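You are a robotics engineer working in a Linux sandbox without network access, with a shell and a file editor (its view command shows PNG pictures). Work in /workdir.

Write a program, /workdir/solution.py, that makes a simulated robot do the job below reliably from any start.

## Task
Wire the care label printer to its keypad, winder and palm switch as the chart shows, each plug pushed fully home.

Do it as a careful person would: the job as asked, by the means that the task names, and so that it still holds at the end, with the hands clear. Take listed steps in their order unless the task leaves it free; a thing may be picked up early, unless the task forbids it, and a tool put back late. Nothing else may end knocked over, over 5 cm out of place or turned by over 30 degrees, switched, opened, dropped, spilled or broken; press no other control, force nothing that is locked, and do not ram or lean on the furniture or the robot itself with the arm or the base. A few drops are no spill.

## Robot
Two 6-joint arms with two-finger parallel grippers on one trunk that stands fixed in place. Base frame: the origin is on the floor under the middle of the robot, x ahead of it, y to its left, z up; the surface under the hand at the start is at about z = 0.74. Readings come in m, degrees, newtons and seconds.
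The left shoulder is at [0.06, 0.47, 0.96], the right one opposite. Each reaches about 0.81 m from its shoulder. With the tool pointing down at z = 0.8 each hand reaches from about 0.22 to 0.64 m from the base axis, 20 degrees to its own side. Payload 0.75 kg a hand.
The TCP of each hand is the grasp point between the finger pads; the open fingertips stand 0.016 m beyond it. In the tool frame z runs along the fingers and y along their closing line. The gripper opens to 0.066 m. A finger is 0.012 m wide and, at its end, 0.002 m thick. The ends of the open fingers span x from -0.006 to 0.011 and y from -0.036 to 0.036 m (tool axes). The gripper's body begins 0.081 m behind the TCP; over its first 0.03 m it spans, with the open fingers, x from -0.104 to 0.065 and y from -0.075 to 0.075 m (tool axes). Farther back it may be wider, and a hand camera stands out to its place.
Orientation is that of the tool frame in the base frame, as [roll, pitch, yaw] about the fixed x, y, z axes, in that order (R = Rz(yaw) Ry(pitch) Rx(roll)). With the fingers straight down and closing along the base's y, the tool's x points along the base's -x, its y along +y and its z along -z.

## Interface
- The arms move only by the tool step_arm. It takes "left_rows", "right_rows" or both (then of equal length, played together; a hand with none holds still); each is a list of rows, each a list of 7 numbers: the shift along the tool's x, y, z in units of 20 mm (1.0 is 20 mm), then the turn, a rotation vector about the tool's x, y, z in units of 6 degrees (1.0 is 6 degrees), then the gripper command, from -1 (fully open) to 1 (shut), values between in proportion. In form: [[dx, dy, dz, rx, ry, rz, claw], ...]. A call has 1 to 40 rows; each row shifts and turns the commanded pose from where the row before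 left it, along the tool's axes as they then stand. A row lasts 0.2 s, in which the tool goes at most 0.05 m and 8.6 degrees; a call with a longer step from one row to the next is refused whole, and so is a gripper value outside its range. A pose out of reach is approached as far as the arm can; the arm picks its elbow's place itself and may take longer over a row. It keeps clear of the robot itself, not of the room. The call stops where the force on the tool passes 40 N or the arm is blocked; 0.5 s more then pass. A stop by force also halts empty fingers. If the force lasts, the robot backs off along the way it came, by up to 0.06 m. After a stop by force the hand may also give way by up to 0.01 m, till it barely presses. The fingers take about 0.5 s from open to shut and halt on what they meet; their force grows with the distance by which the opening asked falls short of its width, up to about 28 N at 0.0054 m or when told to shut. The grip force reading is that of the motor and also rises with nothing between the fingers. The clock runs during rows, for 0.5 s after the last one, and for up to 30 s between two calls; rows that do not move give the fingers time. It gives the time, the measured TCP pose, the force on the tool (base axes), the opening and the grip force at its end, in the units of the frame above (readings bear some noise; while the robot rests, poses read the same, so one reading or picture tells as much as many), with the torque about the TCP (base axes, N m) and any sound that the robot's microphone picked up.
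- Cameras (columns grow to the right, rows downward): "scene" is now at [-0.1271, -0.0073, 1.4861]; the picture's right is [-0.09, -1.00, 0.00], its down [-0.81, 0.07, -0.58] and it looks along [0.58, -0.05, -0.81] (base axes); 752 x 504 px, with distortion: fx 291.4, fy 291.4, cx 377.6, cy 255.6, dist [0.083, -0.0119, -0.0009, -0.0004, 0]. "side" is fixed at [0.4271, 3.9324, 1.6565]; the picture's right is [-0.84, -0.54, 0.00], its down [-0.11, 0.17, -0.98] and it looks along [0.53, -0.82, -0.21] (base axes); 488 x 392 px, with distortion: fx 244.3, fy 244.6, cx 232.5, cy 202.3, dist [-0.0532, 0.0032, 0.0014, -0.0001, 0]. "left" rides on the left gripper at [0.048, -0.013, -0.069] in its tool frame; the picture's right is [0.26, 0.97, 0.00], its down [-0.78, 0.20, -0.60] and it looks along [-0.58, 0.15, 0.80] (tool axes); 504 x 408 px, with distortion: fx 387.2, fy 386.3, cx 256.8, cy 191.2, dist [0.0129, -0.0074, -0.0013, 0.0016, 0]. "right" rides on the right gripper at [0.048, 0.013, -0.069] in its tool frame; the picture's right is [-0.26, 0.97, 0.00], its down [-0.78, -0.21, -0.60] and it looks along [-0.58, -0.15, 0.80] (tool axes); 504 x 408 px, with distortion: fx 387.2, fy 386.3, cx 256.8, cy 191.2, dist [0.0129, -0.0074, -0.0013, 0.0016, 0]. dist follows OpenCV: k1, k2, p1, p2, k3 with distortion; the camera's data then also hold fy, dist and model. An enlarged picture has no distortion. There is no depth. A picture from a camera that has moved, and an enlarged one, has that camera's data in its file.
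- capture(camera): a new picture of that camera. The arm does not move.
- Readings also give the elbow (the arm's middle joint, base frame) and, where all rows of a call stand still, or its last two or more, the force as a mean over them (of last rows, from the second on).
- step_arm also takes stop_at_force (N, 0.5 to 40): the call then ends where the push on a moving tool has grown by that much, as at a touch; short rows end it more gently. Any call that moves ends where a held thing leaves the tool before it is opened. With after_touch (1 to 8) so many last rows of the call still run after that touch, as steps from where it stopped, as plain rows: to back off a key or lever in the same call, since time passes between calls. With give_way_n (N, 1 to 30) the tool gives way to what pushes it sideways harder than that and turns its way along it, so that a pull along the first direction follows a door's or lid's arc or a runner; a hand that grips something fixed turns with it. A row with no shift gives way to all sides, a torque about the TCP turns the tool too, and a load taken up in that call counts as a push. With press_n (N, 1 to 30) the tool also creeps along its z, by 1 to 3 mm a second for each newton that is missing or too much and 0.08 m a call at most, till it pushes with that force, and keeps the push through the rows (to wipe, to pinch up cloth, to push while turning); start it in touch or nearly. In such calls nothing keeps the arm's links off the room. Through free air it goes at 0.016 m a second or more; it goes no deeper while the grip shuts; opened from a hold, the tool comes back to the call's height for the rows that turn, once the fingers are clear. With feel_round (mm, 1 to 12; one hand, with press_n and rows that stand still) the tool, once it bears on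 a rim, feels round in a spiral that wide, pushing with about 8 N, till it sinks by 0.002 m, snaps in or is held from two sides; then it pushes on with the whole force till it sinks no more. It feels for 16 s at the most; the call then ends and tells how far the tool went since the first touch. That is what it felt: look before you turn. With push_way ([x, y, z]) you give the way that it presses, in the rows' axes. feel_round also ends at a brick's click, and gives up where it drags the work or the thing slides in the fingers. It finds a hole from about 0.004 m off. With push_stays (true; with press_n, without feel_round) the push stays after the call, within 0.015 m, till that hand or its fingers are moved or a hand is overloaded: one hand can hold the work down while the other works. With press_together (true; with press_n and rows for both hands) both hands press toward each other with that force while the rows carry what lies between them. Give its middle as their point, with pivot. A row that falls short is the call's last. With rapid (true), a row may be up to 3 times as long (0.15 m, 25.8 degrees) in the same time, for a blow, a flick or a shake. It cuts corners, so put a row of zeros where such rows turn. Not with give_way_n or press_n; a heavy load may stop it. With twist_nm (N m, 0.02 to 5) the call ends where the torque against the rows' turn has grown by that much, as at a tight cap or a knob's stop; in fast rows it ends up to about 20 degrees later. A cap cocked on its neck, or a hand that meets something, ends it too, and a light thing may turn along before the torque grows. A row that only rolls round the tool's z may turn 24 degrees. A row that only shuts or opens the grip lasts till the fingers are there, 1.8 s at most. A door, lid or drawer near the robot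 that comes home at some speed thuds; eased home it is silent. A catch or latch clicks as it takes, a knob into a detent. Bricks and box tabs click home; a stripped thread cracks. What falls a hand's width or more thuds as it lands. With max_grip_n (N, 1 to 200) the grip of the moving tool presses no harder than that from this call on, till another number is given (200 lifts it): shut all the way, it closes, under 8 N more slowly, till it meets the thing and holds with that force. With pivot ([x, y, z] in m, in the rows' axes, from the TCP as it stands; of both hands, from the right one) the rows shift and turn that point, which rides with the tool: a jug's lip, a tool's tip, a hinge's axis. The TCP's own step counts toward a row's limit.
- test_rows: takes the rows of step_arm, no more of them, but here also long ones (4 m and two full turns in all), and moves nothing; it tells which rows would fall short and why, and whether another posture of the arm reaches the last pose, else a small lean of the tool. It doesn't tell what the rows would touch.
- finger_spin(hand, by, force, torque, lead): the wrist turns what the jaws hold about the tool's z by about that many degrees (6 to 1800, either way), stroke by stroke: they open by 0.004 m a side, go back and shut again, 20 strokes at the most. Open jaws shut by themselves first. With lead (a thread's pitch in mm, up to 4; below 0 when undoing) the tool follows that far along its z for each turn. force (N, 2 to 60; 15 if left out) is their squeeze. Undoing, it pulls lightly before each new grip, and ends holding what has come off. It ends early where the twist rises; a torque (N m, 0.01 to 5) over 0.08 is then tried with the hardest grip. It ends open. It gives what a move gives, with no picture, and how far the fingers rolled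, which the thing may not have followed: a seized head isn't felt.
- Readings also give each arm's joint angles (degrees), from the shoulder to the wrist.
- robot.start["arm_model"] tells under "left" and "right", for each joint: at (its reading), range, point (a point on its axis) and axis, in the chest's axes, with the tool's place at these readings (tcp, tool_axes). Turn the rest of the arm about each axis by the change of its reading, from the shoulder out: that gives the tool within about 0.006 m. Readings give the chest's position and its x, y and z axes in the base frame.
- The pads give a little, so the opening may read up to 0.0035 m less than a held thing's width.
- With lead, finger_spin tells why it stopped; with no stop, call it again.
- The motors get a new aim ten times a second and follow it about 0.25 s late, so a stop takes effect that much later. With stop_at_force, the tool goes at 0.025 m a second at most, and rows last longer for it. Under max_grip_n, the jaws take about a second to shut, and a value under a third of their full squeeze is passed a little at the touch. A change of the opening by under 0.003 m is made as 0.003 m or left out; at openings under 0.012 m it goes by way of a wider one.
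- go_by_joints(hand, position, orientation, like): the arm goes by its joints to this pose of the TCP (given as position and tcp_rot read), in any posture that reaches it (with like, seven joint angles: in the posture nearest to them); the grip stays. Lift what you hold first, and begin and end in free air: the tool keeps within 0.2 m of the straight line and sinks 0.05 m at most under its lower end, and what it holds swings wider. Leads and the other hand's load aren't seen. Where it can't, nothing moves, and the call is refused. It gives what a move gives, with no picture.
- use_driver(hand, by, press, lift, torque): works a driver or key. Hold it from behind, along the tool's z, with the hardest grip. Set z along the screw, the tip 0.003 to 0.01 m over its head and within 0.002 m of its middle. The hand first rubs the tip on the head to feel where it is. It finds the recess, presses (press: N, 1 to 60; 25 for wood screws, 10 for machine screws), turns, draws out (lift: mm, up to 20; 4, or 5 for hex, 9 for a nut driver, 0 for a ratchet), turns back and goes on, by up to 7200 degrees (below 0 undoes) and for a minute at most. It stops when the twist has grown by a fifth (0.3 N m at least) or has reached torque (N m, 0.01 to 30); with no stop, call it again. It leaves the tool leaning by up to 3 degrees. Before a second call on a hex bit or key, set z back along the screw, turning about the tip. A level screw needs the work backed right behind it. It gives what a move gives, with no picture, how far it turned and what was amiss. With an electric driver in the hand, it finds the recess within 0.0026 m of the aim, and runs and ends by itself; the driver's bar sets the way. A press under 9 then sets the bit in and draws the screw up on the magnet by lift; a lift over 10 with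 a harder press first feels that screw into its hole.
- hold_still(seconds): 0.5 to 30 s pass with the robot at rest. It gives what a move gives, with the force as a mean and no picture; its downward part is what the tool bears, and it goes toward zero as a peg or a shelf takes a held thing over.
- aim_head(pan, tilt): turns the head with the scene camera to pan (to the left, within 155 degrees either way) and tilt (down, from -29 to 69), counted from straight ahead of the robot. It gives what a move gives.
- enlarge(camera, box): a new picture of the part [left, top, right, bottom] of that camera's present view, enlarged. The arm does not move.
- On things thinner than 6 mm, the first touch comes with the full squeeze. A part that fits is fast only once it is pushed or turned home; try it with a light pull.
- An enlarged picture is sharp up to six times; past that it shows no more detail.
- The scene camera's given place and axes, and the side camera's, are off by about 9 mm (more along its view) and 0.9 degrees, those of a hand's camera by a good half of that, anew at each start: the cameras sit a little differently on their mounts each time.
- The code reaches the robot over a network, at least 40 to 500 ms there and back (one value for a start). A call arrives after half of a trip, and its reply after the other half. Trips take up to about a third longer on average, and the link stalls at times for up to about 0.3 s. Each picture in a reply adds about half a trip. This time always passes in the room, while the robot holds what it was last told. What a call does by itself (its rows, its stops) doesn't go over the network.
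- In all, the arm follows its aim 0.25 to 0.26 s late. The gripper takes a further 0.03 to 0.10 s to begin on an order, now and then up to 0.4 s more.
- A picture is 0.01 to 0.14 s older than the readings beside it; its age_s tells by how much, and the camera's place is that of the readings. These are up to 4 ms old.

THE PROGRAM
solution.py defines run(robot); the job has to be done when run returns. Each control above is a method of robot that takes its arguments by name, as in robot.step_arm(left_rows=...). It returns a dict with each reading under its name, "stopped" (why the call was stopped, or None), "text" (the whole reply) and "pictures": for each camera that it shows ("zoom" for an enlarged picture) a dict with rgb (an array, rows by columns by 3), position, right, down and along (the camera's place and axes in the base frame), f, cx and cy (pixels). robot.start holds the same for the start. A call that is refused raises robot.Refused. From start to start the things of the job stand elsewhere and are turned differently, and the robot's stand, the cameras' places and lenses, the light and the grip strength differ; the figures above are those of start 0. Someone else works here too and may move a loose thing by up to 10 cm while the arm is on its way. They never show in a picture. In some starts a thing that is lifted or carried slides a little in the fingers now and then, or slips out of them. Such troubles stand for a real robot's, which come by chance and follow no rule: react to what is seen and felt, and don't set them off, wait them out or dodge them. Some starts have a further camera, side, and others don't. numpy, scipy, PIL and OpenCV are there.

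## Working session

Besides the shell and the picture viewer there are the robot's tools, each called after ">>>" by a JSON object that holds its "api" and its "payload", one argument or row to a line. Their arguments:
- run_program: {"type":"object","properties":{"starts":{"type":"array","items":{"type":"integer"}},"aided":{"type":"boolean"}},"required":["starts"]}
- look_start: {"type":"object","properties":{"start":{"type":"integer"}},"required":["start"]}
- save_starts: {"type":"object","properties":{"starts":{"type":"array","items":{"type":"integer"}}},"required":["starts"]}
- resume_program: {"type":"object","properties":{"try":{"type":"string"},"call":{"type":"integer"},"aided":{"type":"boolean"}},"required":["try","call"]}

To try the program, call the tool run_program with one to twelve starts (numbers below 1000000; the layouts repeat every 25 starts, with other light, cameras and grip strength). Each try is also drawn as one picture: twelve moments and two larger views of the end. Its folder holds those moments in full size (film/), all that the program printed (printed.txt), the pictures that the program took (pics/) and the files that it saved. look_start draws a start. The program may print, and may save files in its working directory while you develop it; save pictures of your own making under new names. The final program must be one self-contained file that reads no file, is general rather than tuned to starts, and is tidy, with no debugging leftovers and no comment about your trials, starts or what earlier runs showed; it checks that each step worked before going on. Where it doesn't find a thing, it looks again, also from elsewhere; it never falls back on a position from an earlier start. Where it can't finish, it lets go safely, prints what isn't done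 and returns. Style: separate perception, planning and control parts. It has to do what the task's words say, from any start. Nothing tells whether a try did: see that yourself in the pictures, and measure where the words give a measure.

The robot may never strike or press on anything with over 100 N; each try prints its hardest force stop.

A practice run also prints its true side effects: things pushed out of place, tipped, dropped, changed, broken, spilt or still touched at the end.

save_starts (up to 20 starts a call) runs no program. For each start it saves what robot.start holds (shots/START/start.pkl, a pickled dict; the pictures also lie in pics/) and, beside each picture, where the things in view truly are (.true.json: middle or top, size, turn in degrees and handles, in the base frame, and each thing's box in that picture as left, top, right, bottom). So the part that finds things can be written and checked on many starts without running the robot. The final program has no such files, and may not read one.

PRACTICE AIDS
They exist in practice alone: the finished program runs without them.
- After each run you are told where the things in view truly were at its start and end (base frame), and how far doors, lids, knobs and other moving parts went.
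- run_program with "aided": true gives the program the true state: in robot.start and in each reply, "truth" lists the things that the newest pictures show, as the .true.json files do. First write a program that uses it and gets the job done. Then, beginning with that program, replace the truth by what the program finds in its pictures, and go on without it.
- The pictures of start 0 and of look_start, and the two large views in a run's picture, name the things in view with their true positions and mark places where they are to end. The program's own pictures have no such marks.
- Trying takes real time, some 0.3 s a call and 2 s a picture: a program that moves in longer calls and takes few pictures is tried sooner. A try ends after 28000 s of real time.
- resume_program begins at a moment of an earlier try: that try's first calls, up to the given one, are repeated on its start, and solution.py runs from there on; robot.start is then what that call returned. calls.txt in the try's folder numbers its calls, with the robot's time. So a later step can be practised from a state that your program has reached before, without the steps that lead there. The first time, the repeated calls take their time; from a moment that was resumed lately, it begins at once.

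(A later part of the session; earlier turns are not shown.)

```bash
cd /workdir; ls -la . src dev; wc -l src/*.py
```

```text
.:
total 112
drwxr-xr-x  9 agent agent  4096 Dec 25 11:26 .
drwxr-xr-x 22 root  root   4096 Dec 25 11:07 ..
drwxr-xr-x  3 agent agent  4096 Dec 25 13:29 dev
drwxr-xr-x  2 agent agent  4096 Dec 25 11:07 pics
drwxr-xr-x 30 agent agent  4096 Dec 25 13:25 runs
drwxr-xr-x 17 agent agent  4096 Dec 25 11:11 shots
-rw-r--r--  1 agent agent 70487 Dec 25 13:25 solution.py
drwxr-xr-x  2 agent agent  4096 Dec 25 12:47 src
drwxr-xr-x  3 agent agent  4096 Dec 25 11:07 start0
drwxr-xr-x  3 agent agent  4096 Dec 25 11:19 v

dev:
total 300
drwxr-xr-x 3 agent agent  4096 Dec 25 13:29 .
drwxr-xr-x 9 agent agent  4096 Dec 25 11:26 ..
drwxr-xr-x 2 agent agent  4096 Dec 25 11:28 __pycache__
-rwxr-xr-x 1 agent agent   164 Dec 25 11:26 build.sh
-rw-r--r-- 1 agent agent  3047 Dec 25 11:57 common.py
-rw-r--r-- 1 agent agent 47024 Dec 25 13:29 core.py
-rw-r--r-- 1 agent agent  4022 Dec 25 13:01 debug.py
-rw-r--r-- 1 agent agent  5566 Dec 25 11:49 exp1.py
-rw-r--r-- 1 agent agent  1191 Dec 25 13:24 exp10.py
-rw-r--r-- 1 agent agent  6358 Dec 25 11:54 exp2.py
-rw-r--r-- 1 agent agent   516 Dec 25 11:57 exp3.py
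-rw-r--r-- 1 agent agent   874 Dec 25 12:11 exp4.py
-rw-r--r-- 1 agent agent   694 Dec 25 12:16 exp5.py
-rw-r--r-- 1 agent agent  1450 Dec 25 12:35 exp6.py
-rw-r--r-- 1 agent agent  1452 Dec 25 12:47 exp7.py
-rw-r--r-- 1 agent agent   381 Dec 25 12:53 exp8.py
-rw-r--r-- 1 agent agent   943 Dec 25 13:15 exp9.py
-rw-r--r-- 1 agent agent  1244 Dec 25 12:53 expc.py
-rw-r--r-- 1 agent agent  1129 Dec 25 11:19 facecal.py
-rw-r--r-- 1 agent agent  3867 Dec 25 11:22 facecal2.py
-rw-r--r-- 1 agent agent  3143 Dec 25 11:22 facecal3.py
-rw-r--r-- 1 agent agent  1969 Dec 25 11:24 facecal4.py
-rw-r--r-- 1 agent agent  3885 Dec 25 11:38 fingercal.py
-rw-r--r-- 1 agent agent  3710 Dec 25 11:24 font.py
-rw-r--r-- 1 agent agent  1778 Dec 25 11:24 font.txt
-rw-r--r-- 1 agent agent 68008 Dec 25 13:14 good_019.py
-rw-r--r-- 1 agent agent  1579 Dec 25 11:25 kin.py
-rw-r--r-- 1 agent agent   820 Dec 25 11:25 kinerr.py
-rw-r--r-- 1 agent agent  1865 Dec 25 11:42 kinerr2.py
-rw-r--r-- 1 agent agent  2146 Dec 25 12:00 layouts.py
-rw-r--r-- 1 agent agent  2554 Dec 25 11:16 lib0.py
-rw-r--r-- 1 agent agent   670 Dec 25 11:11 m.py
-rw-r--r-- 1 agent agent   712 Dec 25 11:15 mont.py
-rw-r--r-- 1 agent agent    44 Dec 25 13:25 p.py
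-rw-r--r-- 1 agent agent  2776 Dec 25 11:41 plugcal.py
-rw-r--r-- 1 agent agent  2083 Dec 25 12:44 plugcal2.py
-rw-r--r-- 1 agent agent  1464 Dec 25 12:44 plugcal3.py
-rw-r--r-- 1 agent agent  3911 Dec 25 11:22 poses.pkl
-rw-r--r-- 1 agent agent  3911 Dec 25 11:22 poses2.pkl
-rw-r--r-- 1 agent agent  3911 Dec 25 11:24 poses3.pkl
-rw-r--r-- 1 agent agent     0 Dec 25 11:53 st.pkl
-rw-r--r-- 1 agent agent   615 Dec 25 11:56 stiff.py
-rw-r--r-- 1 agent agent  1231 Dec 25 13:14 sumlog.py
-rw-r--r-- 1 agent agent   630 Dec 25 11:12 t.py
-rw-r--r-- 1 agent agent   943 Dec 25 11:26 t_face.py
-rw-r--r-- 1 agent agent  1857 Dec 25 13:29 t_fit.py
-rw-r--r-- 1 agent agent  1675 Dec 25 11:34 t_sweep.py

src:
total 92
drwxr-xr-x 2 agent agent  4096 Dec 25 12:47 .
drwxr-xr-x 9 agent agent  4096 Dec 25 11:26 ..
-rw-r--r-- 1 agent agent  1326 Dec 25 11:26 10_geometry.py
-rw-r--r-- 1 agent agent  3678 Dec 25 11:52 20_models.py
-rw-r--r-- 1 agent agent  2295 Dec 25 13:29 25_plugmodel.py
-rw-r--r-- 1 agent agent  9597 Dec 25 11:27 30_faces.py
-rw-r--r-- 1 agent agent  7059 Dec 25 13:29 40_plugs.py
-rw-r--r-- 1 agent agent  4723 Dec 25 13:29 45_plugfit.py
-rw-r--r-- 1 agent agent  6466 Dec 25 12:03 50_calibration.py
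-rw-r--r-- 1 agent agent  8307 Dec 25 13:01 60_arm.py
-rw-r--r-- 1 agent agent  3573 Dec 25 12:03 70_planning.py
-rw-r--r-- 1 agent agent 17360 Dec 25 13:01 80_job.py
   59 src/10_geometry.py
   72 src/20_models.py
   53 src/25_plugmodel.py
  187 src/30_faces.py
  135 src/40_plugs.py
   95 src/45_plugfit.py
  138 src/50_calibration.py
  172 src/60_arm.py
   97 src/70_planning.py
  385 src/80_job.py
 1393 total
```

```bash
cd /workdir; cat src/10_geometry.py src/20_models.py src/25_plugmodel.py
```

```text
import itertools
from dataclasses import dataclass

import cv2
import numpy as np
from scipy.ndimage import map_coordinates
from scipy.optimize import least_squares
from scipy.spatial.transform import Rotation

MM = 0.001
DEG = np.pi / 180


# ======================================================================================
# Geometry. A pose is a 4 x 4 matrix; a twist is a shift and a rotation vector.
# ======================================================================================

inv = np.linalg.inv
norm = np.linalg.norm


def pose_of(rotation, position):
    pose = np.eye(4)
    pose[:3, :3], pose[:3, 3] = rotation, position
    return pose


def shift(x=0.0, y=0.0, z=0.0):
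    return pose_of(np.eye(3), (x, y, z))


def turn(x=0.0, y=0.0, z=0.0):
    return pose_of(Rotation.from_rotvec((x, y, z)).as_matrix(), (0, 0, 0))


def from_twist(twist):
    return shift(*twist[:3]) @ turn(*twist[3:])


def to_twist(pose):
    return np.r_[pose[:3, 3], Rotation.from_matrix(pose[:3, :3]).as_rotvec()]


def apply(pose, points):
    return np.asarray(points) @ pose[:3, :3].T + pose[:3, 3]


def heading(pose):
    return np.arctan2(pose[1, 0], pose[0, 0])


def level(position, yaw):
    return shift(*position) @ turn(z=yaw)


def spread(length, angle):
    return np.array([length] * 3 + [angle] * 3)


# ======================================================================================
# What the things look like
# ======================================================================================

BENCH_Z = 0.74
SOCKET_HEIGHT = 0.045

# Outlines of the capitals printed on the devices, in hundredths of their height.
GLYPHS = {
    "A": "101,0 80,0 72,26 33,26 25,0 4,0 40,100 65,100; 52,85 38,41 67,41",
    "C": "67,-1 49,-1 29,5 19,12 9,29 6,50 9,72 19,88 34,98 56,101 76,98 91,89 100,74 81,69 "
         "78,75 70,82 51,85 40,81 30,69 27,56 28,40 32,27 40,19 52,15 68,17 77,23 83,34 101,27 "
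         "87,8",
    "D": "85,87 95,72 99,51 96,32 88,17 79,8 64,2 10,0 10,100 61,99 75,94; 63,80 50,84 31,84 "
         "31,16 61,19 67,23 74,32 78,46 77,61 72,72",
    "E": "10,0 10,100 88,100 88,84 31,84 31,59 84,59 84,43 31,43 31,16 91,16 91,0",
    "H": "95,0 74,0 74,43 31,43 31,0 10,0 10,100 31,100 31,60 74,60 74,100 95,100",
    "I": "10,0 10,100 31,100 31,0",
    "K": "104,0 79,0 43,46 31,36 31,0 10,0 10,100 31,100 31,55 76,100 100,100 57,58",
    "N": "95,0 71,0 28,75 28,0 10,0 10,100 34,100 77,24 77,100 95,100",
    "O": "107,50 104,31 93,13 75,1 56,-1 35,2 19,12 9,29 6,50 9,72 19,88 35,98 56,101 78,98 "
         "94,88 104,72; 80,73 72,81 61,85 44,83 35,76 29,65 27,45 31,32 38,22 48,16 61,15 69,17 "
         "78,24 85,45 85,60",
    "P": "82,92 88,85 92,73 91,59 86,49 78,41 66,36 31,35 31,0 10,0 10,100 60,100 71,98; 69,77 "
         "58,83 31,84 31,51 56,51 65,54 70,63",
    "R": "102,0 78,0 55,38 31,38 31,0 10,0 10,100 71,99 80,97 90,90 97,75 96,60 87,48 75,42; "
         "74,77 63,83 31,84 31,54 61,54 70,57 75,65",
    "S": "84,9 67,1 42,-1 22,3 9,14 4,26 24,29 32,18 49,14 65,18 71,28 69,34 64,38 27,48 14,57 "
         "10,65 9,78 13,89 19,94 32,100 55,101 73,97 82,91 89,76 68,74 62,83 48,87 34,84 29,75 "
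         "31,69 36,65 72,55 86,46 91,29 89,16",
    "T": "87,100 87,84 55,84 55,0 34,0 34,84 2,84 2,100",
    "U": "20,9 14,16 9,31 9,100 30,100 31,29 40,18 52,15 65,18 74,29 75,100 96,100 96,32 88,13 "
         "75,3 58,-1 33,1",
    "W": "111,0 86,0 69,79 51,0 26,0 0,100 21,100 39,20 57,100 81,100 98,20 116,100 137,100",
    "Y": "59,0 38,0 38,41 2,100 24,100 48,58 73,100 95,100 59,41",
}


@dataclass(frozen=True)
class Device:
    """A device by its front face, in mm. Face frame: x into the device, y left, z up,
    with the origin in the middle of the row of sockets."""
    name: str
    width: float
    channel: int        # the colour channel in which panel, case and print differ most
    case_shade: float   # brightness of the case in that channel, the panel's being 1
    words: tuple        # text, baseline z, height, y of each letter
    sockets: tuple      # label, kind of plug, y

    def socket(self, label):
        return next(shift(y=y * MM) for name, _, y in self.sockets if name == label)


PANEL_Z = (-19.0, 32.0)
PANEL_SHARE = 0.92

PRINTER = Device("printer", 230, 1, 0.58, (
    ("DATA", 16.9, 11.8, (97.85, 85.2, 74.0, 64.65)),
    ("SWITCH", 17.65, 10.2, (29.36, 19.55, 5.6, 1.44, -7.55, -18.15)),
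    ("WINDER", 17.85, 9.85, (-45.6, -59.08, -63.14, -73.5, -83.87, -93.5)),
    ("PRINTER", -36.5, 12.75, (101.28, 88.89, 75.53, 70.28, 56.92, 45.53, 33.13)),
), (("DATA", "flat", 75), ("SWITCH", "round", 0), ("WINDER", "round", -75)))
WINDER = Device("winder", 140, 1, 0.52, (
    ("IN", 16.9, 11.8, (8.95, 4.11)),
    ("WINDER", -36.5, 12.75, (61.79, 44.3, 38.98, 25.6, 12.2, -0.19)),
), (("IN", "round", 0),))
KEYPAD = Device("keypad", 150, 2, 0.78, (
    ("OUT", 16.9, 11.8, (18.0, 4.97, -7.3)),
    ("KEYPAD", -36.5, 12.75, (65.97, 52.69, 40.3, 27.98, 16.98, 3.41)),
), (("OUT", "flat", 0),))


def ring(x, radius):
    angles = np.linspace(0, 2 * np.pi, 24, endpoint=False)
    return np.c_[np.full(24, x), radius * np.cos(angles), radius * np.sin(angles)]


def rounded_block(low, high, radius):
    ways = np.array([w for w in itertools.product(range(-3, 4), repeat=3)
                     if max(map(abs, w)) == 3], float)
    ways = ways / norm(ways, axis=1, keepdims=True) * radius
    corners = itertools.product(*zip(np.add(low, radius), np.subtract(high, radius)))
    middle = np.add(low, high) / 2
    return np.vstack([c + ways[np.all(ways * np.sign(c - middle) >= 0, axis=1)]
                      for c in map(np.array, corners)])


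@dataclass(frozen=True, eq=False)
class Plug:
    """A plug as convex clouds of points. Plug frame: x along the pin, y across the wide side,
    with the origin on the front of the body, so that it lies on the socket when home."""
    colour: str
    kind: str
    pin_length: float
    parts: dict


PLUG_WIDTH, PLUG_THICKNESS = 18 * MM, 15 * MM
PLUG_MIDDLE = shift(-17 * MM)


def make_plug(colour, kind):
    """The flat kind's short blade hardly shows behind the body, so it has no cloud."""
    parts = {"body": rounded_block((-34.2, -8.9, -7.4), (0, 8.9, 7.4), 3.25),
             "boot": np.vstack([ring(-34.2, 4.45), ring(-46, 2.95)]),
             "cord": np.vstack([ring(-46, 2.0), ring(-52, 2.0)])}
    if kind == "round":
        parts["pin"] = np.vstack([ring(0, 3)] + [ring(27 + 3 * np.sin(a), 3 * np.cos(a))
                                                 for a in np.radians([0, 20, 40, 60, 80, 89])])
    return Plug(colour, kind, {"round": 30, "flat": 9}[kind] * MM,
                {name: cloud * MM for name, cloud in parts.items()})


BLACK, RED, BLUE = make_plug("black", "flat"), make_plug("red", "round"), make_plug("blue", "round")

# One finger's outline as the hand camera sees it, in the tool frame with the grip shut:
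# down its front edge, along its end and up its back.
FINGER_OUTLINE = np.array([(-16.0, 3.8, -25.0), (-1.8, 0.0, 15.6),
                           (8.2, 0.4, 16.6), (13.5, 12.0, -10.0)]) * MM
FINGER_ROOT = np.array([(-24.0, 6.0, -48.0), (18.0, 5.0, -48.0), (18.0, 30.0, -30.0),
                        (-20.0, 30.0, -40.0)]) * MM
FINGER_END = np.array([3.2, 0.0, 16.0]) * MM
FULL_GAP = 0.066
```

```bash
cd /workdir; cat src/30_faces.py src/40_plugs.py src/45_plugfit.py
```

```text
# ======================================================================================
# Perception: the devices' front faces
# ======================================================================================

class Picture:
    """An undistorted picture. Poses handed to perception are in its camera's frame."""

    def __init__(self, data):
        self.rgb = np.asarray(data["rgb"]).astype(np.float32)
        self.f = data["f"]
        self.lens = np.array([[self.f, 0, data["cx"]], [0, self.f, data["cy"]], [0, 0, 1]])
        self.size = np.array(self.rgb.shape[1::-1])

    def project(self, points):
        seen = np.asarray(points) @ self.lens.T
        return seen[..., :2] / seen[..., 2:]

    def rays(self, pixels):
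        return np.c_[pixels, np.ones(len(pixels))] @ inv(self.lens).T

    def holds(self, pixels, margin=0):
        return np.all((pixels >= margin) & (pixels <= self.size - 1 - margin), axis=-1)


class Sheet:
    """A pixel grid on the plane x = 0 of a face frame; y and z in mm."""

    def __init__(self, half_width, half_height, scale):
        self.scale = scale
        self.corner = np.array([half_width, half_height], float)
        self.size = (int(2 * half_width * scale), int(2 * half_height * scale))

    def pixels(self, yz):
        return (self.corner - yz) * self.scale

    def places(self, pixels):
        return self.corner - np.asarray(pixels) / self.scale

    def rectify(self, picture, image, face):
        to_plane = np.array([[-MM / self.scale, 0, self.corner[0] * MM],
                             [0, -MM / self.scale, self.corner[1] * MM], [0, 0, 1]])
        warp = picture.lens @ face[:3, 1:] @ to_plane
        return cv2.warpPerspective(image, warp, self.size,
                                   flags=cv2.INTER_LINEAR | cv2.WARP_INVERSE_MAP)


def rounded_box(half_y, half_z, radius):
    angles = np.radians([a + 90 * q for q in range(4) for a in range(0, 91, 10)])
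    signs = np.repeat([(1, 1), (-1, 1), (-1, -1), (1, -1)], 10, axis=0)
    return signs * (half_y - radius, half_z - radius) + radius * np.c_[np.cos(angles),
                                                                       np.sin(angles)]


def ink_of(image, scale):
    """Small dark marks, whatever the brightness of their ground."""
    side = int(9 * scale) | 1
    ground = cv2.morphologyEx(image, cv2.MORPH_CLOSE, np.ones((side, side), np.uint8))
    return cv2.GaussianBlur((ground - image) / (ground + 25), (0, 0), 1.3 * scale)


def peak_offset(scores, at):
    """Sub-pixel place of the peak at an index of a row of scores; None at the row's ends."""
    if len(scores) == 1:
        return 0.0
    if not 0 < at < len(scores) - 1:
        return None
    a, b, c = scores[at - 1:at + 2]
    return at - len(scores) // 2 + (a - c) / min(2 * (a - 2 * b + c), -1e-9)


class FaceFinder:
    """Finds one device's face in a picture by its print, sockets and panel."""

    FINE = 5.0
    COARSE = 0.7

    def __init__(self, device):
        self.device = device
        self.sheet = Sheet(device.width / 2 + 14, 54, self.FINE)
        self.patches = []   # lowest y and z, highest y and z, which of the two it measures
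        self.template = self._draw()

    def _draw(self):
        device, fine = self.device, 4
        canvas = np.full(np.array(self.sheet.size[::-1]) * fine, 200 * device.case_shade, np.uint8)

        def fill(outlines, shade):
            points = [(self.sheet.pixels(o) * fine + (fine - 1) / 2) * 16 for o in outlines]
            cv2.fillPoly(canvas, [np.int32(p.round()) for p in points], shade, shift=4)

        def mark(outlines, margin):
            fill(outlines, 35)
            self.patches.append((outlines[0].min(0) - margin, outlines[0].max(0) + margin, (1, 1)))

        half, (low, high) = device.width / 2 * PANEL_SHARE, PANEL_Z
        fill([rounded_box(half, (high - low) / 2, 2.0) + (0, (high + low) / 2)], 200)
        for text, z, height, ys in device.words:
            for letter, y in zip(text, ys):
                outlines = [np.array([p.split(",") for p in part.split()], float)
                            for part in GLYPHS[letter].split(";")]
                mark([o * (-height / 100, height / 100) + (y, z) for o in outlines], 1.0)
        for _, kind, y in device.sockets:
            hole = rounded_box(6.7, 2.85, 0.1) if kind == "flat" else rounded_box(3.75, 3.75, 3.75)
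            mark([hole + (y, 0)], 2.0)
        for y, z in itertools.product(np.linspace(10 - half, half - 10, int(half / 8)), PANEL_Z):
            self.patches.append((np.array([y - 5, z - 2]), np.array([y + 5, z + 2]), (0, 1)))
        for y, z in itertools.product((-half, half), (-10, 6, 22)):
            self.patches.append((np.array([y - 2, z - 5]), np.array([y + 2, z + 5]), (1, 0)))
        return cv2.resize(canvas, self.sheet.size, interpolation=cv2.INTER_AREA).astype(np.float32)

    def search(self, picture, camera, around, depths, yaws):
        """Likely poses of the face, best first: the picture is laid on upright planes through
        `around`, moved by each depth and turned by each yaw, and matched with the print."""
        small = cv2.resize(self.template, None, fx=self.COARSE / self.FINE,
                           fy=self.COARSE / self.FINE, interpolation=cv2.INTER_AREA)
        rim = int(12 * self.COARSE)
        wanted = ink_of(small, self.COARSE)[rim:-rim, rim:-rim]
        wanted = (wanted - wanted.mean()) / norm(wanted - wanted.mean())
        ones = np.ones_like(wanted)
        strip = Sheet(self.device.width / 2 + 150, 85, self.COARSE)
        blur = 0.4 * picture.f * MM / norm(around - camera[:3, 3]) / self.COARSE
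        image = cv2.GaussianBlur(picture.rgb[..., self.device.channel], (0, 0), blur)
        found = []
        for depth, yaw in itertools.product(depths, yaws):
            plane = inv(camera) @ level(around + (depth, 0, 0), yaw)
            ink = ink_of(strip.rectify(picture, image, plane), self.COARSE)
            total, squares = (cv2.matchTemplate(a, ones, cv2.TM_CCORR) for a in (ink, ink * ink))
            energy = np.sqrt(squares - total ** 2 / ones.size + 0.05 ** 2 * ones.size)
            _, score, _, at = cv2.minMaxLoc(cv2.matchTemplate(ink, wanted, cv2.TM_CCORR) / energy)
            middle = np.array(at) - rim + self.sheet.corner * self.COARSE
            found.append((score, plane @ shift(0, *strip.places(middle) * MM)))
        return [face for score, face in sorted(found, key=lambda f: -f[0]) if score > 0.25]

    def _match(self, picture, face, reach, least):
        """Each patch that is seen within `reach` mm of where it should be: its place on the
        face, the camera ray it is seen on, and the directions it measures."""
        sheet = self.sheet
        seen = sheet.rectify(picture, picture.rgb[..., self.device.channel], face)
        steps = picture.project(apply(face, [(0, 0, 0), (0, MM, 0), (0, 0, MM)]))
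        blur = np.hypot(0.9 * self.FINE / norm(steps[1:] - steps[0], axis=1), 0.4 * reach)
        template = cv2.GaussianBlur(self.template, (0, 0), sigmaX=blur[0], sigmaY=blur[1])
        seen = cv2.GaussianBlur(seen, (0, 0), 0.4 * reach)
        matches = []
        for low, high, measures in self.patches:
            corners = [(0, y * MM, z * MM) for y in (low[0], high[0]) for z in (low[1], high[1])]
            if not picture.holds(picture.project(apply(face, corners)), 2).all():
                continue
            (u0, v0), (u1, v1) = sheet.pixels(high).astype(int), sheet.pixels(low).astype(int)
            du, dv = int(reach * self.FINE) * np.array(measures)
            window, patch = seen[v0 - dv:v1 + dv, u0 - du:u1 + du], template[v0:v1, u0:u1]
            scores = cv2.matchTemplate(window, patch, cv2.TM_CCOEFF_NORMED)
            _, score, _, (u, v) = cv2.minMaxLoc(scores)
            offset = peak_offset(scores[v], u), peak_offset(scores[:, u], v)
            if score < least or None in offset:
                continue
            there = window[v:v + v1 - v0, u:u + u1 - u0]
            if not 0.35 < (there.std() / there.mean()) / (patch.std() / patch.mean()) < 1.9:
                continue
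            place = (low + high) / 2
            ray = apply(face, np.r_[0, place - np.array(offset) / self.FINE] * MM)
            matches.append((place, ray, measures))
        return [np.array(column) for column in zip(*matches)]

    def fit(self, picture, guess, doubt, reaches):
        """Refines a guess that is good to `doubt` (a twist's spread). Gives the pose, its
        information matrix and the number of marks that agree, or None."""
        face, twist = guess, np.zeros(6)
        for reach in reaches:
            matches = self._match(picture, face, reach, 0.7 if reach > 2 else 0.86)
            if not matches or matches[2].all(axis=1).sum() < 2:
                return None
            places, rays, measures = matches
            slack = max(0.08, 0.06 * reach)

            def misfit(twist):
                back = inv(guess @ from_twist(twist))
                eye, along = back[:3, 3], rays @ back[:3, :3].T
                hits = eye[1:] - along[:, 1:] * eye[0] / along[:, :1]
                off = (hits / MM - places) * measures / slack
                return np.r_[(off / (1 + off ** 2 / 4) ** 0.35).ravel(), twist / doubt]

            solved = least_squares(misfit, twist, x_scale=doubt, max_nfev=25)
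            twist, face = solved.x, guess @ from_twist(solved.x)
        agree = np.abs(solved.fun[:-6]).reshape(-1, 2).max(axis=1) < 2.2
        return face, solved.jac.T @ solved.jac, int((agree & measures.all(axis=1)).sum())


# ======================================================================================
# Perception: fingers and plugs, by their outlines
# ======================================================================================

def sample(image, pixels):
    where = [pixels[..., 1], pixels[..., 0]]
    if image.ndim == 2:
        return map_coordinates(image, where, order=1, mode="nearest")
    return np.stack([sample(image[..., c], pixels) for c in range(image.shape[2])], axis=-1)


def colour_map(picture, colour):
    """High where the picture has the colour; a step of about 1 at a plug's outline."""
    red, green, blue = np.moveaxis(np.log(cv2.GaussianBlur(picture.rgb, (0, 0), 0.8) + 12), -1, 0)
    if colour == "red":
        return red - np.maximum(green, blue)
    if colour == "blue":
        return blue - (red + green) / 2
    return -np.maximum.reduce([red, green, blue])


def hull_of(pixels):
    return cv2.convexHull(np.float32(pixels), clockwise=False, returnPoints=False).ravel()


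def depth_inside(polygon, pixels):
    """How far inside a convex polygon from hull_of the pixels lie; below 0 outside."""
    along = np.roll(polygon, -1, axis=0) - polygon
    inward = np.c_[-along[:, 1], along[:, 0]] / np.maximum(norm(along, axis=1), 1e-9)[:, None]
    return (pixels @ inward.T - (polygon * inward).sum(axis=1)).min(axis=1)


def finger_shapes(picture, tool, gap):
    """The two fingers as polygons in the picture, the one that the camera sits behind first."""
    near = np.sign(inv(tool)[1, 3])
    shapes = []
    for side in (near, -near):
        points = (np.vstack([FINGER_OUTLINE, FINGER_ROOT]) + (0, gap / 2, 0)) * (1, side, 1)
        pixels = picture.project(apply(tool, points))
        shapes.append(pixels[hull_of(pixels)])
    return shapes


def outline(picture, plug, pose, hidden, with_pin=False, step=MM):
    """Points of the plug on its visible outline, their outward normals in the picture and
    whether each belongs to the pin."""
    seen = {name: picture.project(apply(pose, cloud)) for name, cloud in plug.parts.items()}
    hulls = {name: hull_of(pixels) for name, pixels in seen.items()}
    scale = picture.f * MM / pose[2, 3]
    found = []
    for name in ("body", "boot", "pin") if with_pin and "pin" in seen else ("body", "boot"):
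        loop = np.r_[hulls[name], hulls[name][0]]
        cloud, pixels = plug.parts[name][loop], seen[name][loop]
        run = np.r_[0, np.cumsum(norm(np.diff(pixels, axis=0), axis=1))]
        at = np.arange(0, run[-1], scale * step / MM * (0.5 if name == "pin" else 1))
        points = np.stack([np.interp(at, run, cloud[:, k]) for k in range(3)], axis=1)
        along = np.diff(pixels, axis=0)[np.searchsorted(run, at, side="right") - 1]
        normals = np.c_[along[:, 1], -along[:, 0]] / norm(along, axis=1)[:, None]
        there = picture.project(apply(pose, points))
        keep = picture.holds(there, 4)
        others = [seen[o][hulls[o]] for o in seen if o != name and (name, o) != ("body", "pin")]
        for polygon in others + list(hidden):
            keep &= depth_inside(polygon, there) < -0.6 * scale
        found.append((points[keep], normals[keep], np.full(keep.sum(), name == "pin")))
    return [np.concatenate(column) for column in zip(*found)]


def find_edges(picture, colours, pixels, normals, reach, any_colour=False):
    """Looks along each normal for the place where the colour ends (where `any_colour` is set,
    for any edge). Gives those pixels and whether each is a clear edge."""
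    steps = np.arange(-reach - 2, reach + 2.01, 0.5)
    lines = pixels[:, None] + normals[:, None] * steps[:, None]
    smooth = cv2.GaussianBlur(picture.rgb, (0, 0), 0.8)
    change = norm(np.gradient(sample(smooth, lines), 0.5, axis=1), axis=2)
    fall = -np.gradient(sample(colours, lines), 0.5, axis=1)
    strength = np.where(np.reshape(any_colour, (-1, 1)), change / 120, fall)
    rows = np.arange(len(pixels))
    best = (strength * np.exp(-0.4 * (steps / reach) ** 2))[:, 4:-4].argmax(axis=1) + 4
    clear = strength[rows, best] > 0.035
    near = best[:, None] + np.arange(-3, 4)
    best = near[rows, change[rows[:, None], near].argmax(axis=1)]
    a, b, c = (change[rows, best + k] for k in (-1, 0, 1))
    offset = steps[best] + 0.5 * np.clip((a - c) / np.minimum(2 * (a - 2 * b + c), -1e-6), -1, 1)
    return pixels + normals * offset[:, None], clear


def step_score(picture, colours, pixels, normals, width):
    """How well outlines (the last two axes of `pixels`) lie on the edge of a colour."""
    step = sample(colours, pixels - normals * width) - sample(colours, pixels + normals * width)
    return (np.clip(step / 0.45, -1, 1) * picture.holds(pixels)).mean(axis=-1)


def soften(misfit):
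    return misfit / (1 + misfit ** 2 / 4) ** 0.35


def fit_fingers(views, tool):
    """Corrects the tool's pose in the hand camera's frame by the fingers' outlines in some
    (picture, gap) views. Gives the pose and the share of the outline that agrees."""
    shares = np.concatenate([k + (np.arange(n) + 0.5) / n for k, n in enumerate((14, 5, 14))])
    line = np.stack([np.interp(shares, range(4), FINGER_OUTLINE[:, k]) for k in range(3)], axis=1)
    along = np.diff(FINGER_OUTLINE, axis=0)[shares.astype(int)]
    along = np.vstack([along, along * (-1, 1, -1)])
    lines = [np.vstack([(line + (0, gap / 2, 0)) * (1, s, 1) for s in (1, -1)]) for _, gap in views]
    maps = [colour_map(picture, "black") for picture, _ in views]

    def seen(picture, points, pose):
        pixels = picture.project(apply(pose, points))
        way = picture.project(apply(pose, points + along * 1e-3)) - pixels
        return pixels, np.c_[way[:, 1], -way[:, 0]] / norm(way, axis=1)[:, None]

    grid = np.array(list(itertools.product(np.arange(-18, 18.1, 1.5) * MM, repeat=3)))
    scores = sum(step_score(picture, colours, picture.project(apply(tool, points + grid[:, None])),
                            seen(picture, points, tool)[1], 5)
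                 for (picture, _), colours, points in zip(views, maps, lines))
    twist, doubt = np.r_[grid[scores.argmax()], 0, 0, 0], spread(6 * MM, 0.4 * DEG)
    for reach in (8, 5, 3):
        edges = []
        for (picture, _), colours, points in zip(views, maps, lines):
            pixels, normals = seen(picture, points, tool @ from_twist(twist))
            found, clear = find_edges(picture, colours, pixels, normals, reach)
            keep = clear & picture.holds(pixels, reach + 3)
            edges.append((picture, points[keep], found[keep], normals[keep]))

        def misfit(twist):
            pose = tool @ from_twist(twist)
            off = [((picture.project(apply(pose, points)) - found) * normals).sum(axis=1)
                   for picture, points, found, normals in edges]
            return np.r_[soften(np.concatenate(off) / (reach / 6)), twist / doubt]

        solved = least_squares(misfit, twist, x_scale=doubt, max_nfev=20)
        twist = solved.x
    return tool @ from_twist(twist), (np.abs(solved.fun[:-6]) < 2).sum() / sum(map(len, lines))


class PlugFinder:
    """Fits one kind of plug to a picture, of which some polygons are hidden by the fingers."""

    def __init__(self, picture, plug, hidden):
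        self.picture, self.plug, self.hidden = picture, plug, hidden
        self.colours = colour_map(picture, plug.colour)

    def _slide(self, guess, shifts):
        """The best of some shifts of a guess, with its score."""
        picture = self.picture
        points, normals, _ = outline(picture, self.plug, guess, self.hidden, step=1.5 * MM)
        if len(points) < 20:
            return 0.0, guess
        pixels = picture.project(apply(guess, points + shifts[:, None]))
        width = 1.0 + picture.f * MM / guess[2, 3]
        scores = step_score(picture, self.colours, pixels, normals, width) - norm(shifts, axis=1)
        return scores.max(), guess @ shift(*shifts[scores.argmax()])

    def _refine(self, guess, doubt, with_pin):
        picture, twist = self.picture, np.zeros(6)
        scale = picture.f * MM / guess[2, 3]

        def posed(twist):
            return guess @ PLUG_MIDDLE @ from_twist(twist) @ inv(PLUG_MIDDLE)

        for reach in (2.5, 1.5, 1.0, 0.7):
            points, normals, pin = outline(picture, self.plug, posed(twist), self.hidden,
                                           with_pin and reach < 1.5)
            if len(points) < 25:
                return posed(twist), 0.0
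            pixels = picture.project(apply(posed(twist), points))
            found, clear = find_edges(picture, self.colours, pixels, normals,
                                      max(2.0, reach * scale), pin)
            slack = max(0.5, 0.25 * reach * scale)

            def misfit(twist):
                off = ((picture.project(apply(posed(twist), points)) - found) * normals).sum(axis=1)
                return np.r_[soften(off * clear / slack) / 2, twist / doubt]

            solved = least_squares(misfit, twist, x_scale=doubt, max_nfev=15)
            twist = solved.x
        return posed(twist), (clear & (np.abs(solved.fun[:-6]) < 0.9))[~pin].mean()

    def fit(self, guesses, search, doubt, with_pin=True):
        """The plug's pose and the share of its visible outline that agrees with it. One of the
        guesses is right to within `search` (mm along its axes) and a twist's spread `doubt`."""
        shifts = np.array(list(itertools.product(*(range(-s, s + 1) for s in search)))) * MM
        slid = sorted((self._slide(guess, shifts) for guess in guesses), key=lambda s: -s[0])
        fits = [self._refine(pose, doubt, with_pin) for score, pose in slid[:4] if score > 0.25]
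        return max(fits, key=lambda fit: fit[1], default=(guesses[0], 0.0))

    def on_bench(self, camera):
        """The plugs that lie on the bench, as poses in the base frame: patches of the plug's
        colour and size are tried in all directions."""
        bench = float(np.median(self.colours))
        masked = self.colours.copy()
        for polygon in self.hidden:
            cv2.fillConvexPoly(masked, np.int32(polygon), bench)
        top_view = np.array([[MM, 0, 0.1], [0, MM, -0.7], [0, 0, BENCH_Z + 0.01], [0, 0, 1]])
        above = cv2.warpPerspective(masked, self.picture.lens @ inv(camera)[:3] @ top_view,
                                    (600, 1200), borderValue=bench,
                                    flags=cv2.INTER_LINEAR | cv2.WARP_INVERSE_MAP)
        thick = cv2.morphologyEx(above, cv2.MORPH_OPEN, disc(11))
        alone = thick - cv2.morphologyEx(thick, cv2.MORPH_OPEN, disc(35))
        _, _, stats, middles = cv2.connectedComponentsWithStats(np.uint8(alone > 0.35))
        found = []
        for area, middle in zip(stats[1:, cv2.CC_STAT_AREA], middles[1:]):
            if 250 < area < 2200:
                x, y = (top_view @ np.r_[middle, 1])[:2]
                guesses = [inv(camera) @ lying_at(x, y, yaw) for yaw in np.arange(0, 360, 12) * DEG]
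                pose, share = self.fit(guesses, (6, 3, 0), ON_BENCH)
                if share > 0.72:
                    found.append(camera @ pose)
        return found


def disc(size):
    return cv2.getStructuringElement(cv2.MORPH_ELLIPSE, (size, size))


def lying_at(x, y, yaw):
    """The pose of a plug that lies flat on the bench with its middle at x, y."""
    return level((x, y, BENCH_Z + PLUG_THICKNESS / 2), yaw) @ inv(PLUG_MIDDLE)


def turned(pose, x=0.0, y=0.0, z=0.0):
    """A plug's pose, turned about its middle."""
    return pose @ PLUG_MIDDLE @ turn(x, y, z) @ inv(PLUG_MIDDLE)


ON_BENCH = np.array([5 * MM, 5 * MM, 2 * MM, 2 * DEG, 2 * DEG, 10 * DEG])
IN_HAND = np.array([2 * MM, 0.7 * MM, 2 * MM, 2 * DEG, 4 * DEG, 2 * DEG])
IN_SOCKET = np.array([5 * MM, 0.7 * MM, 0.5 * MM, 2 * DEG, 1.5 * DEG, 1.5 * DEG])
```

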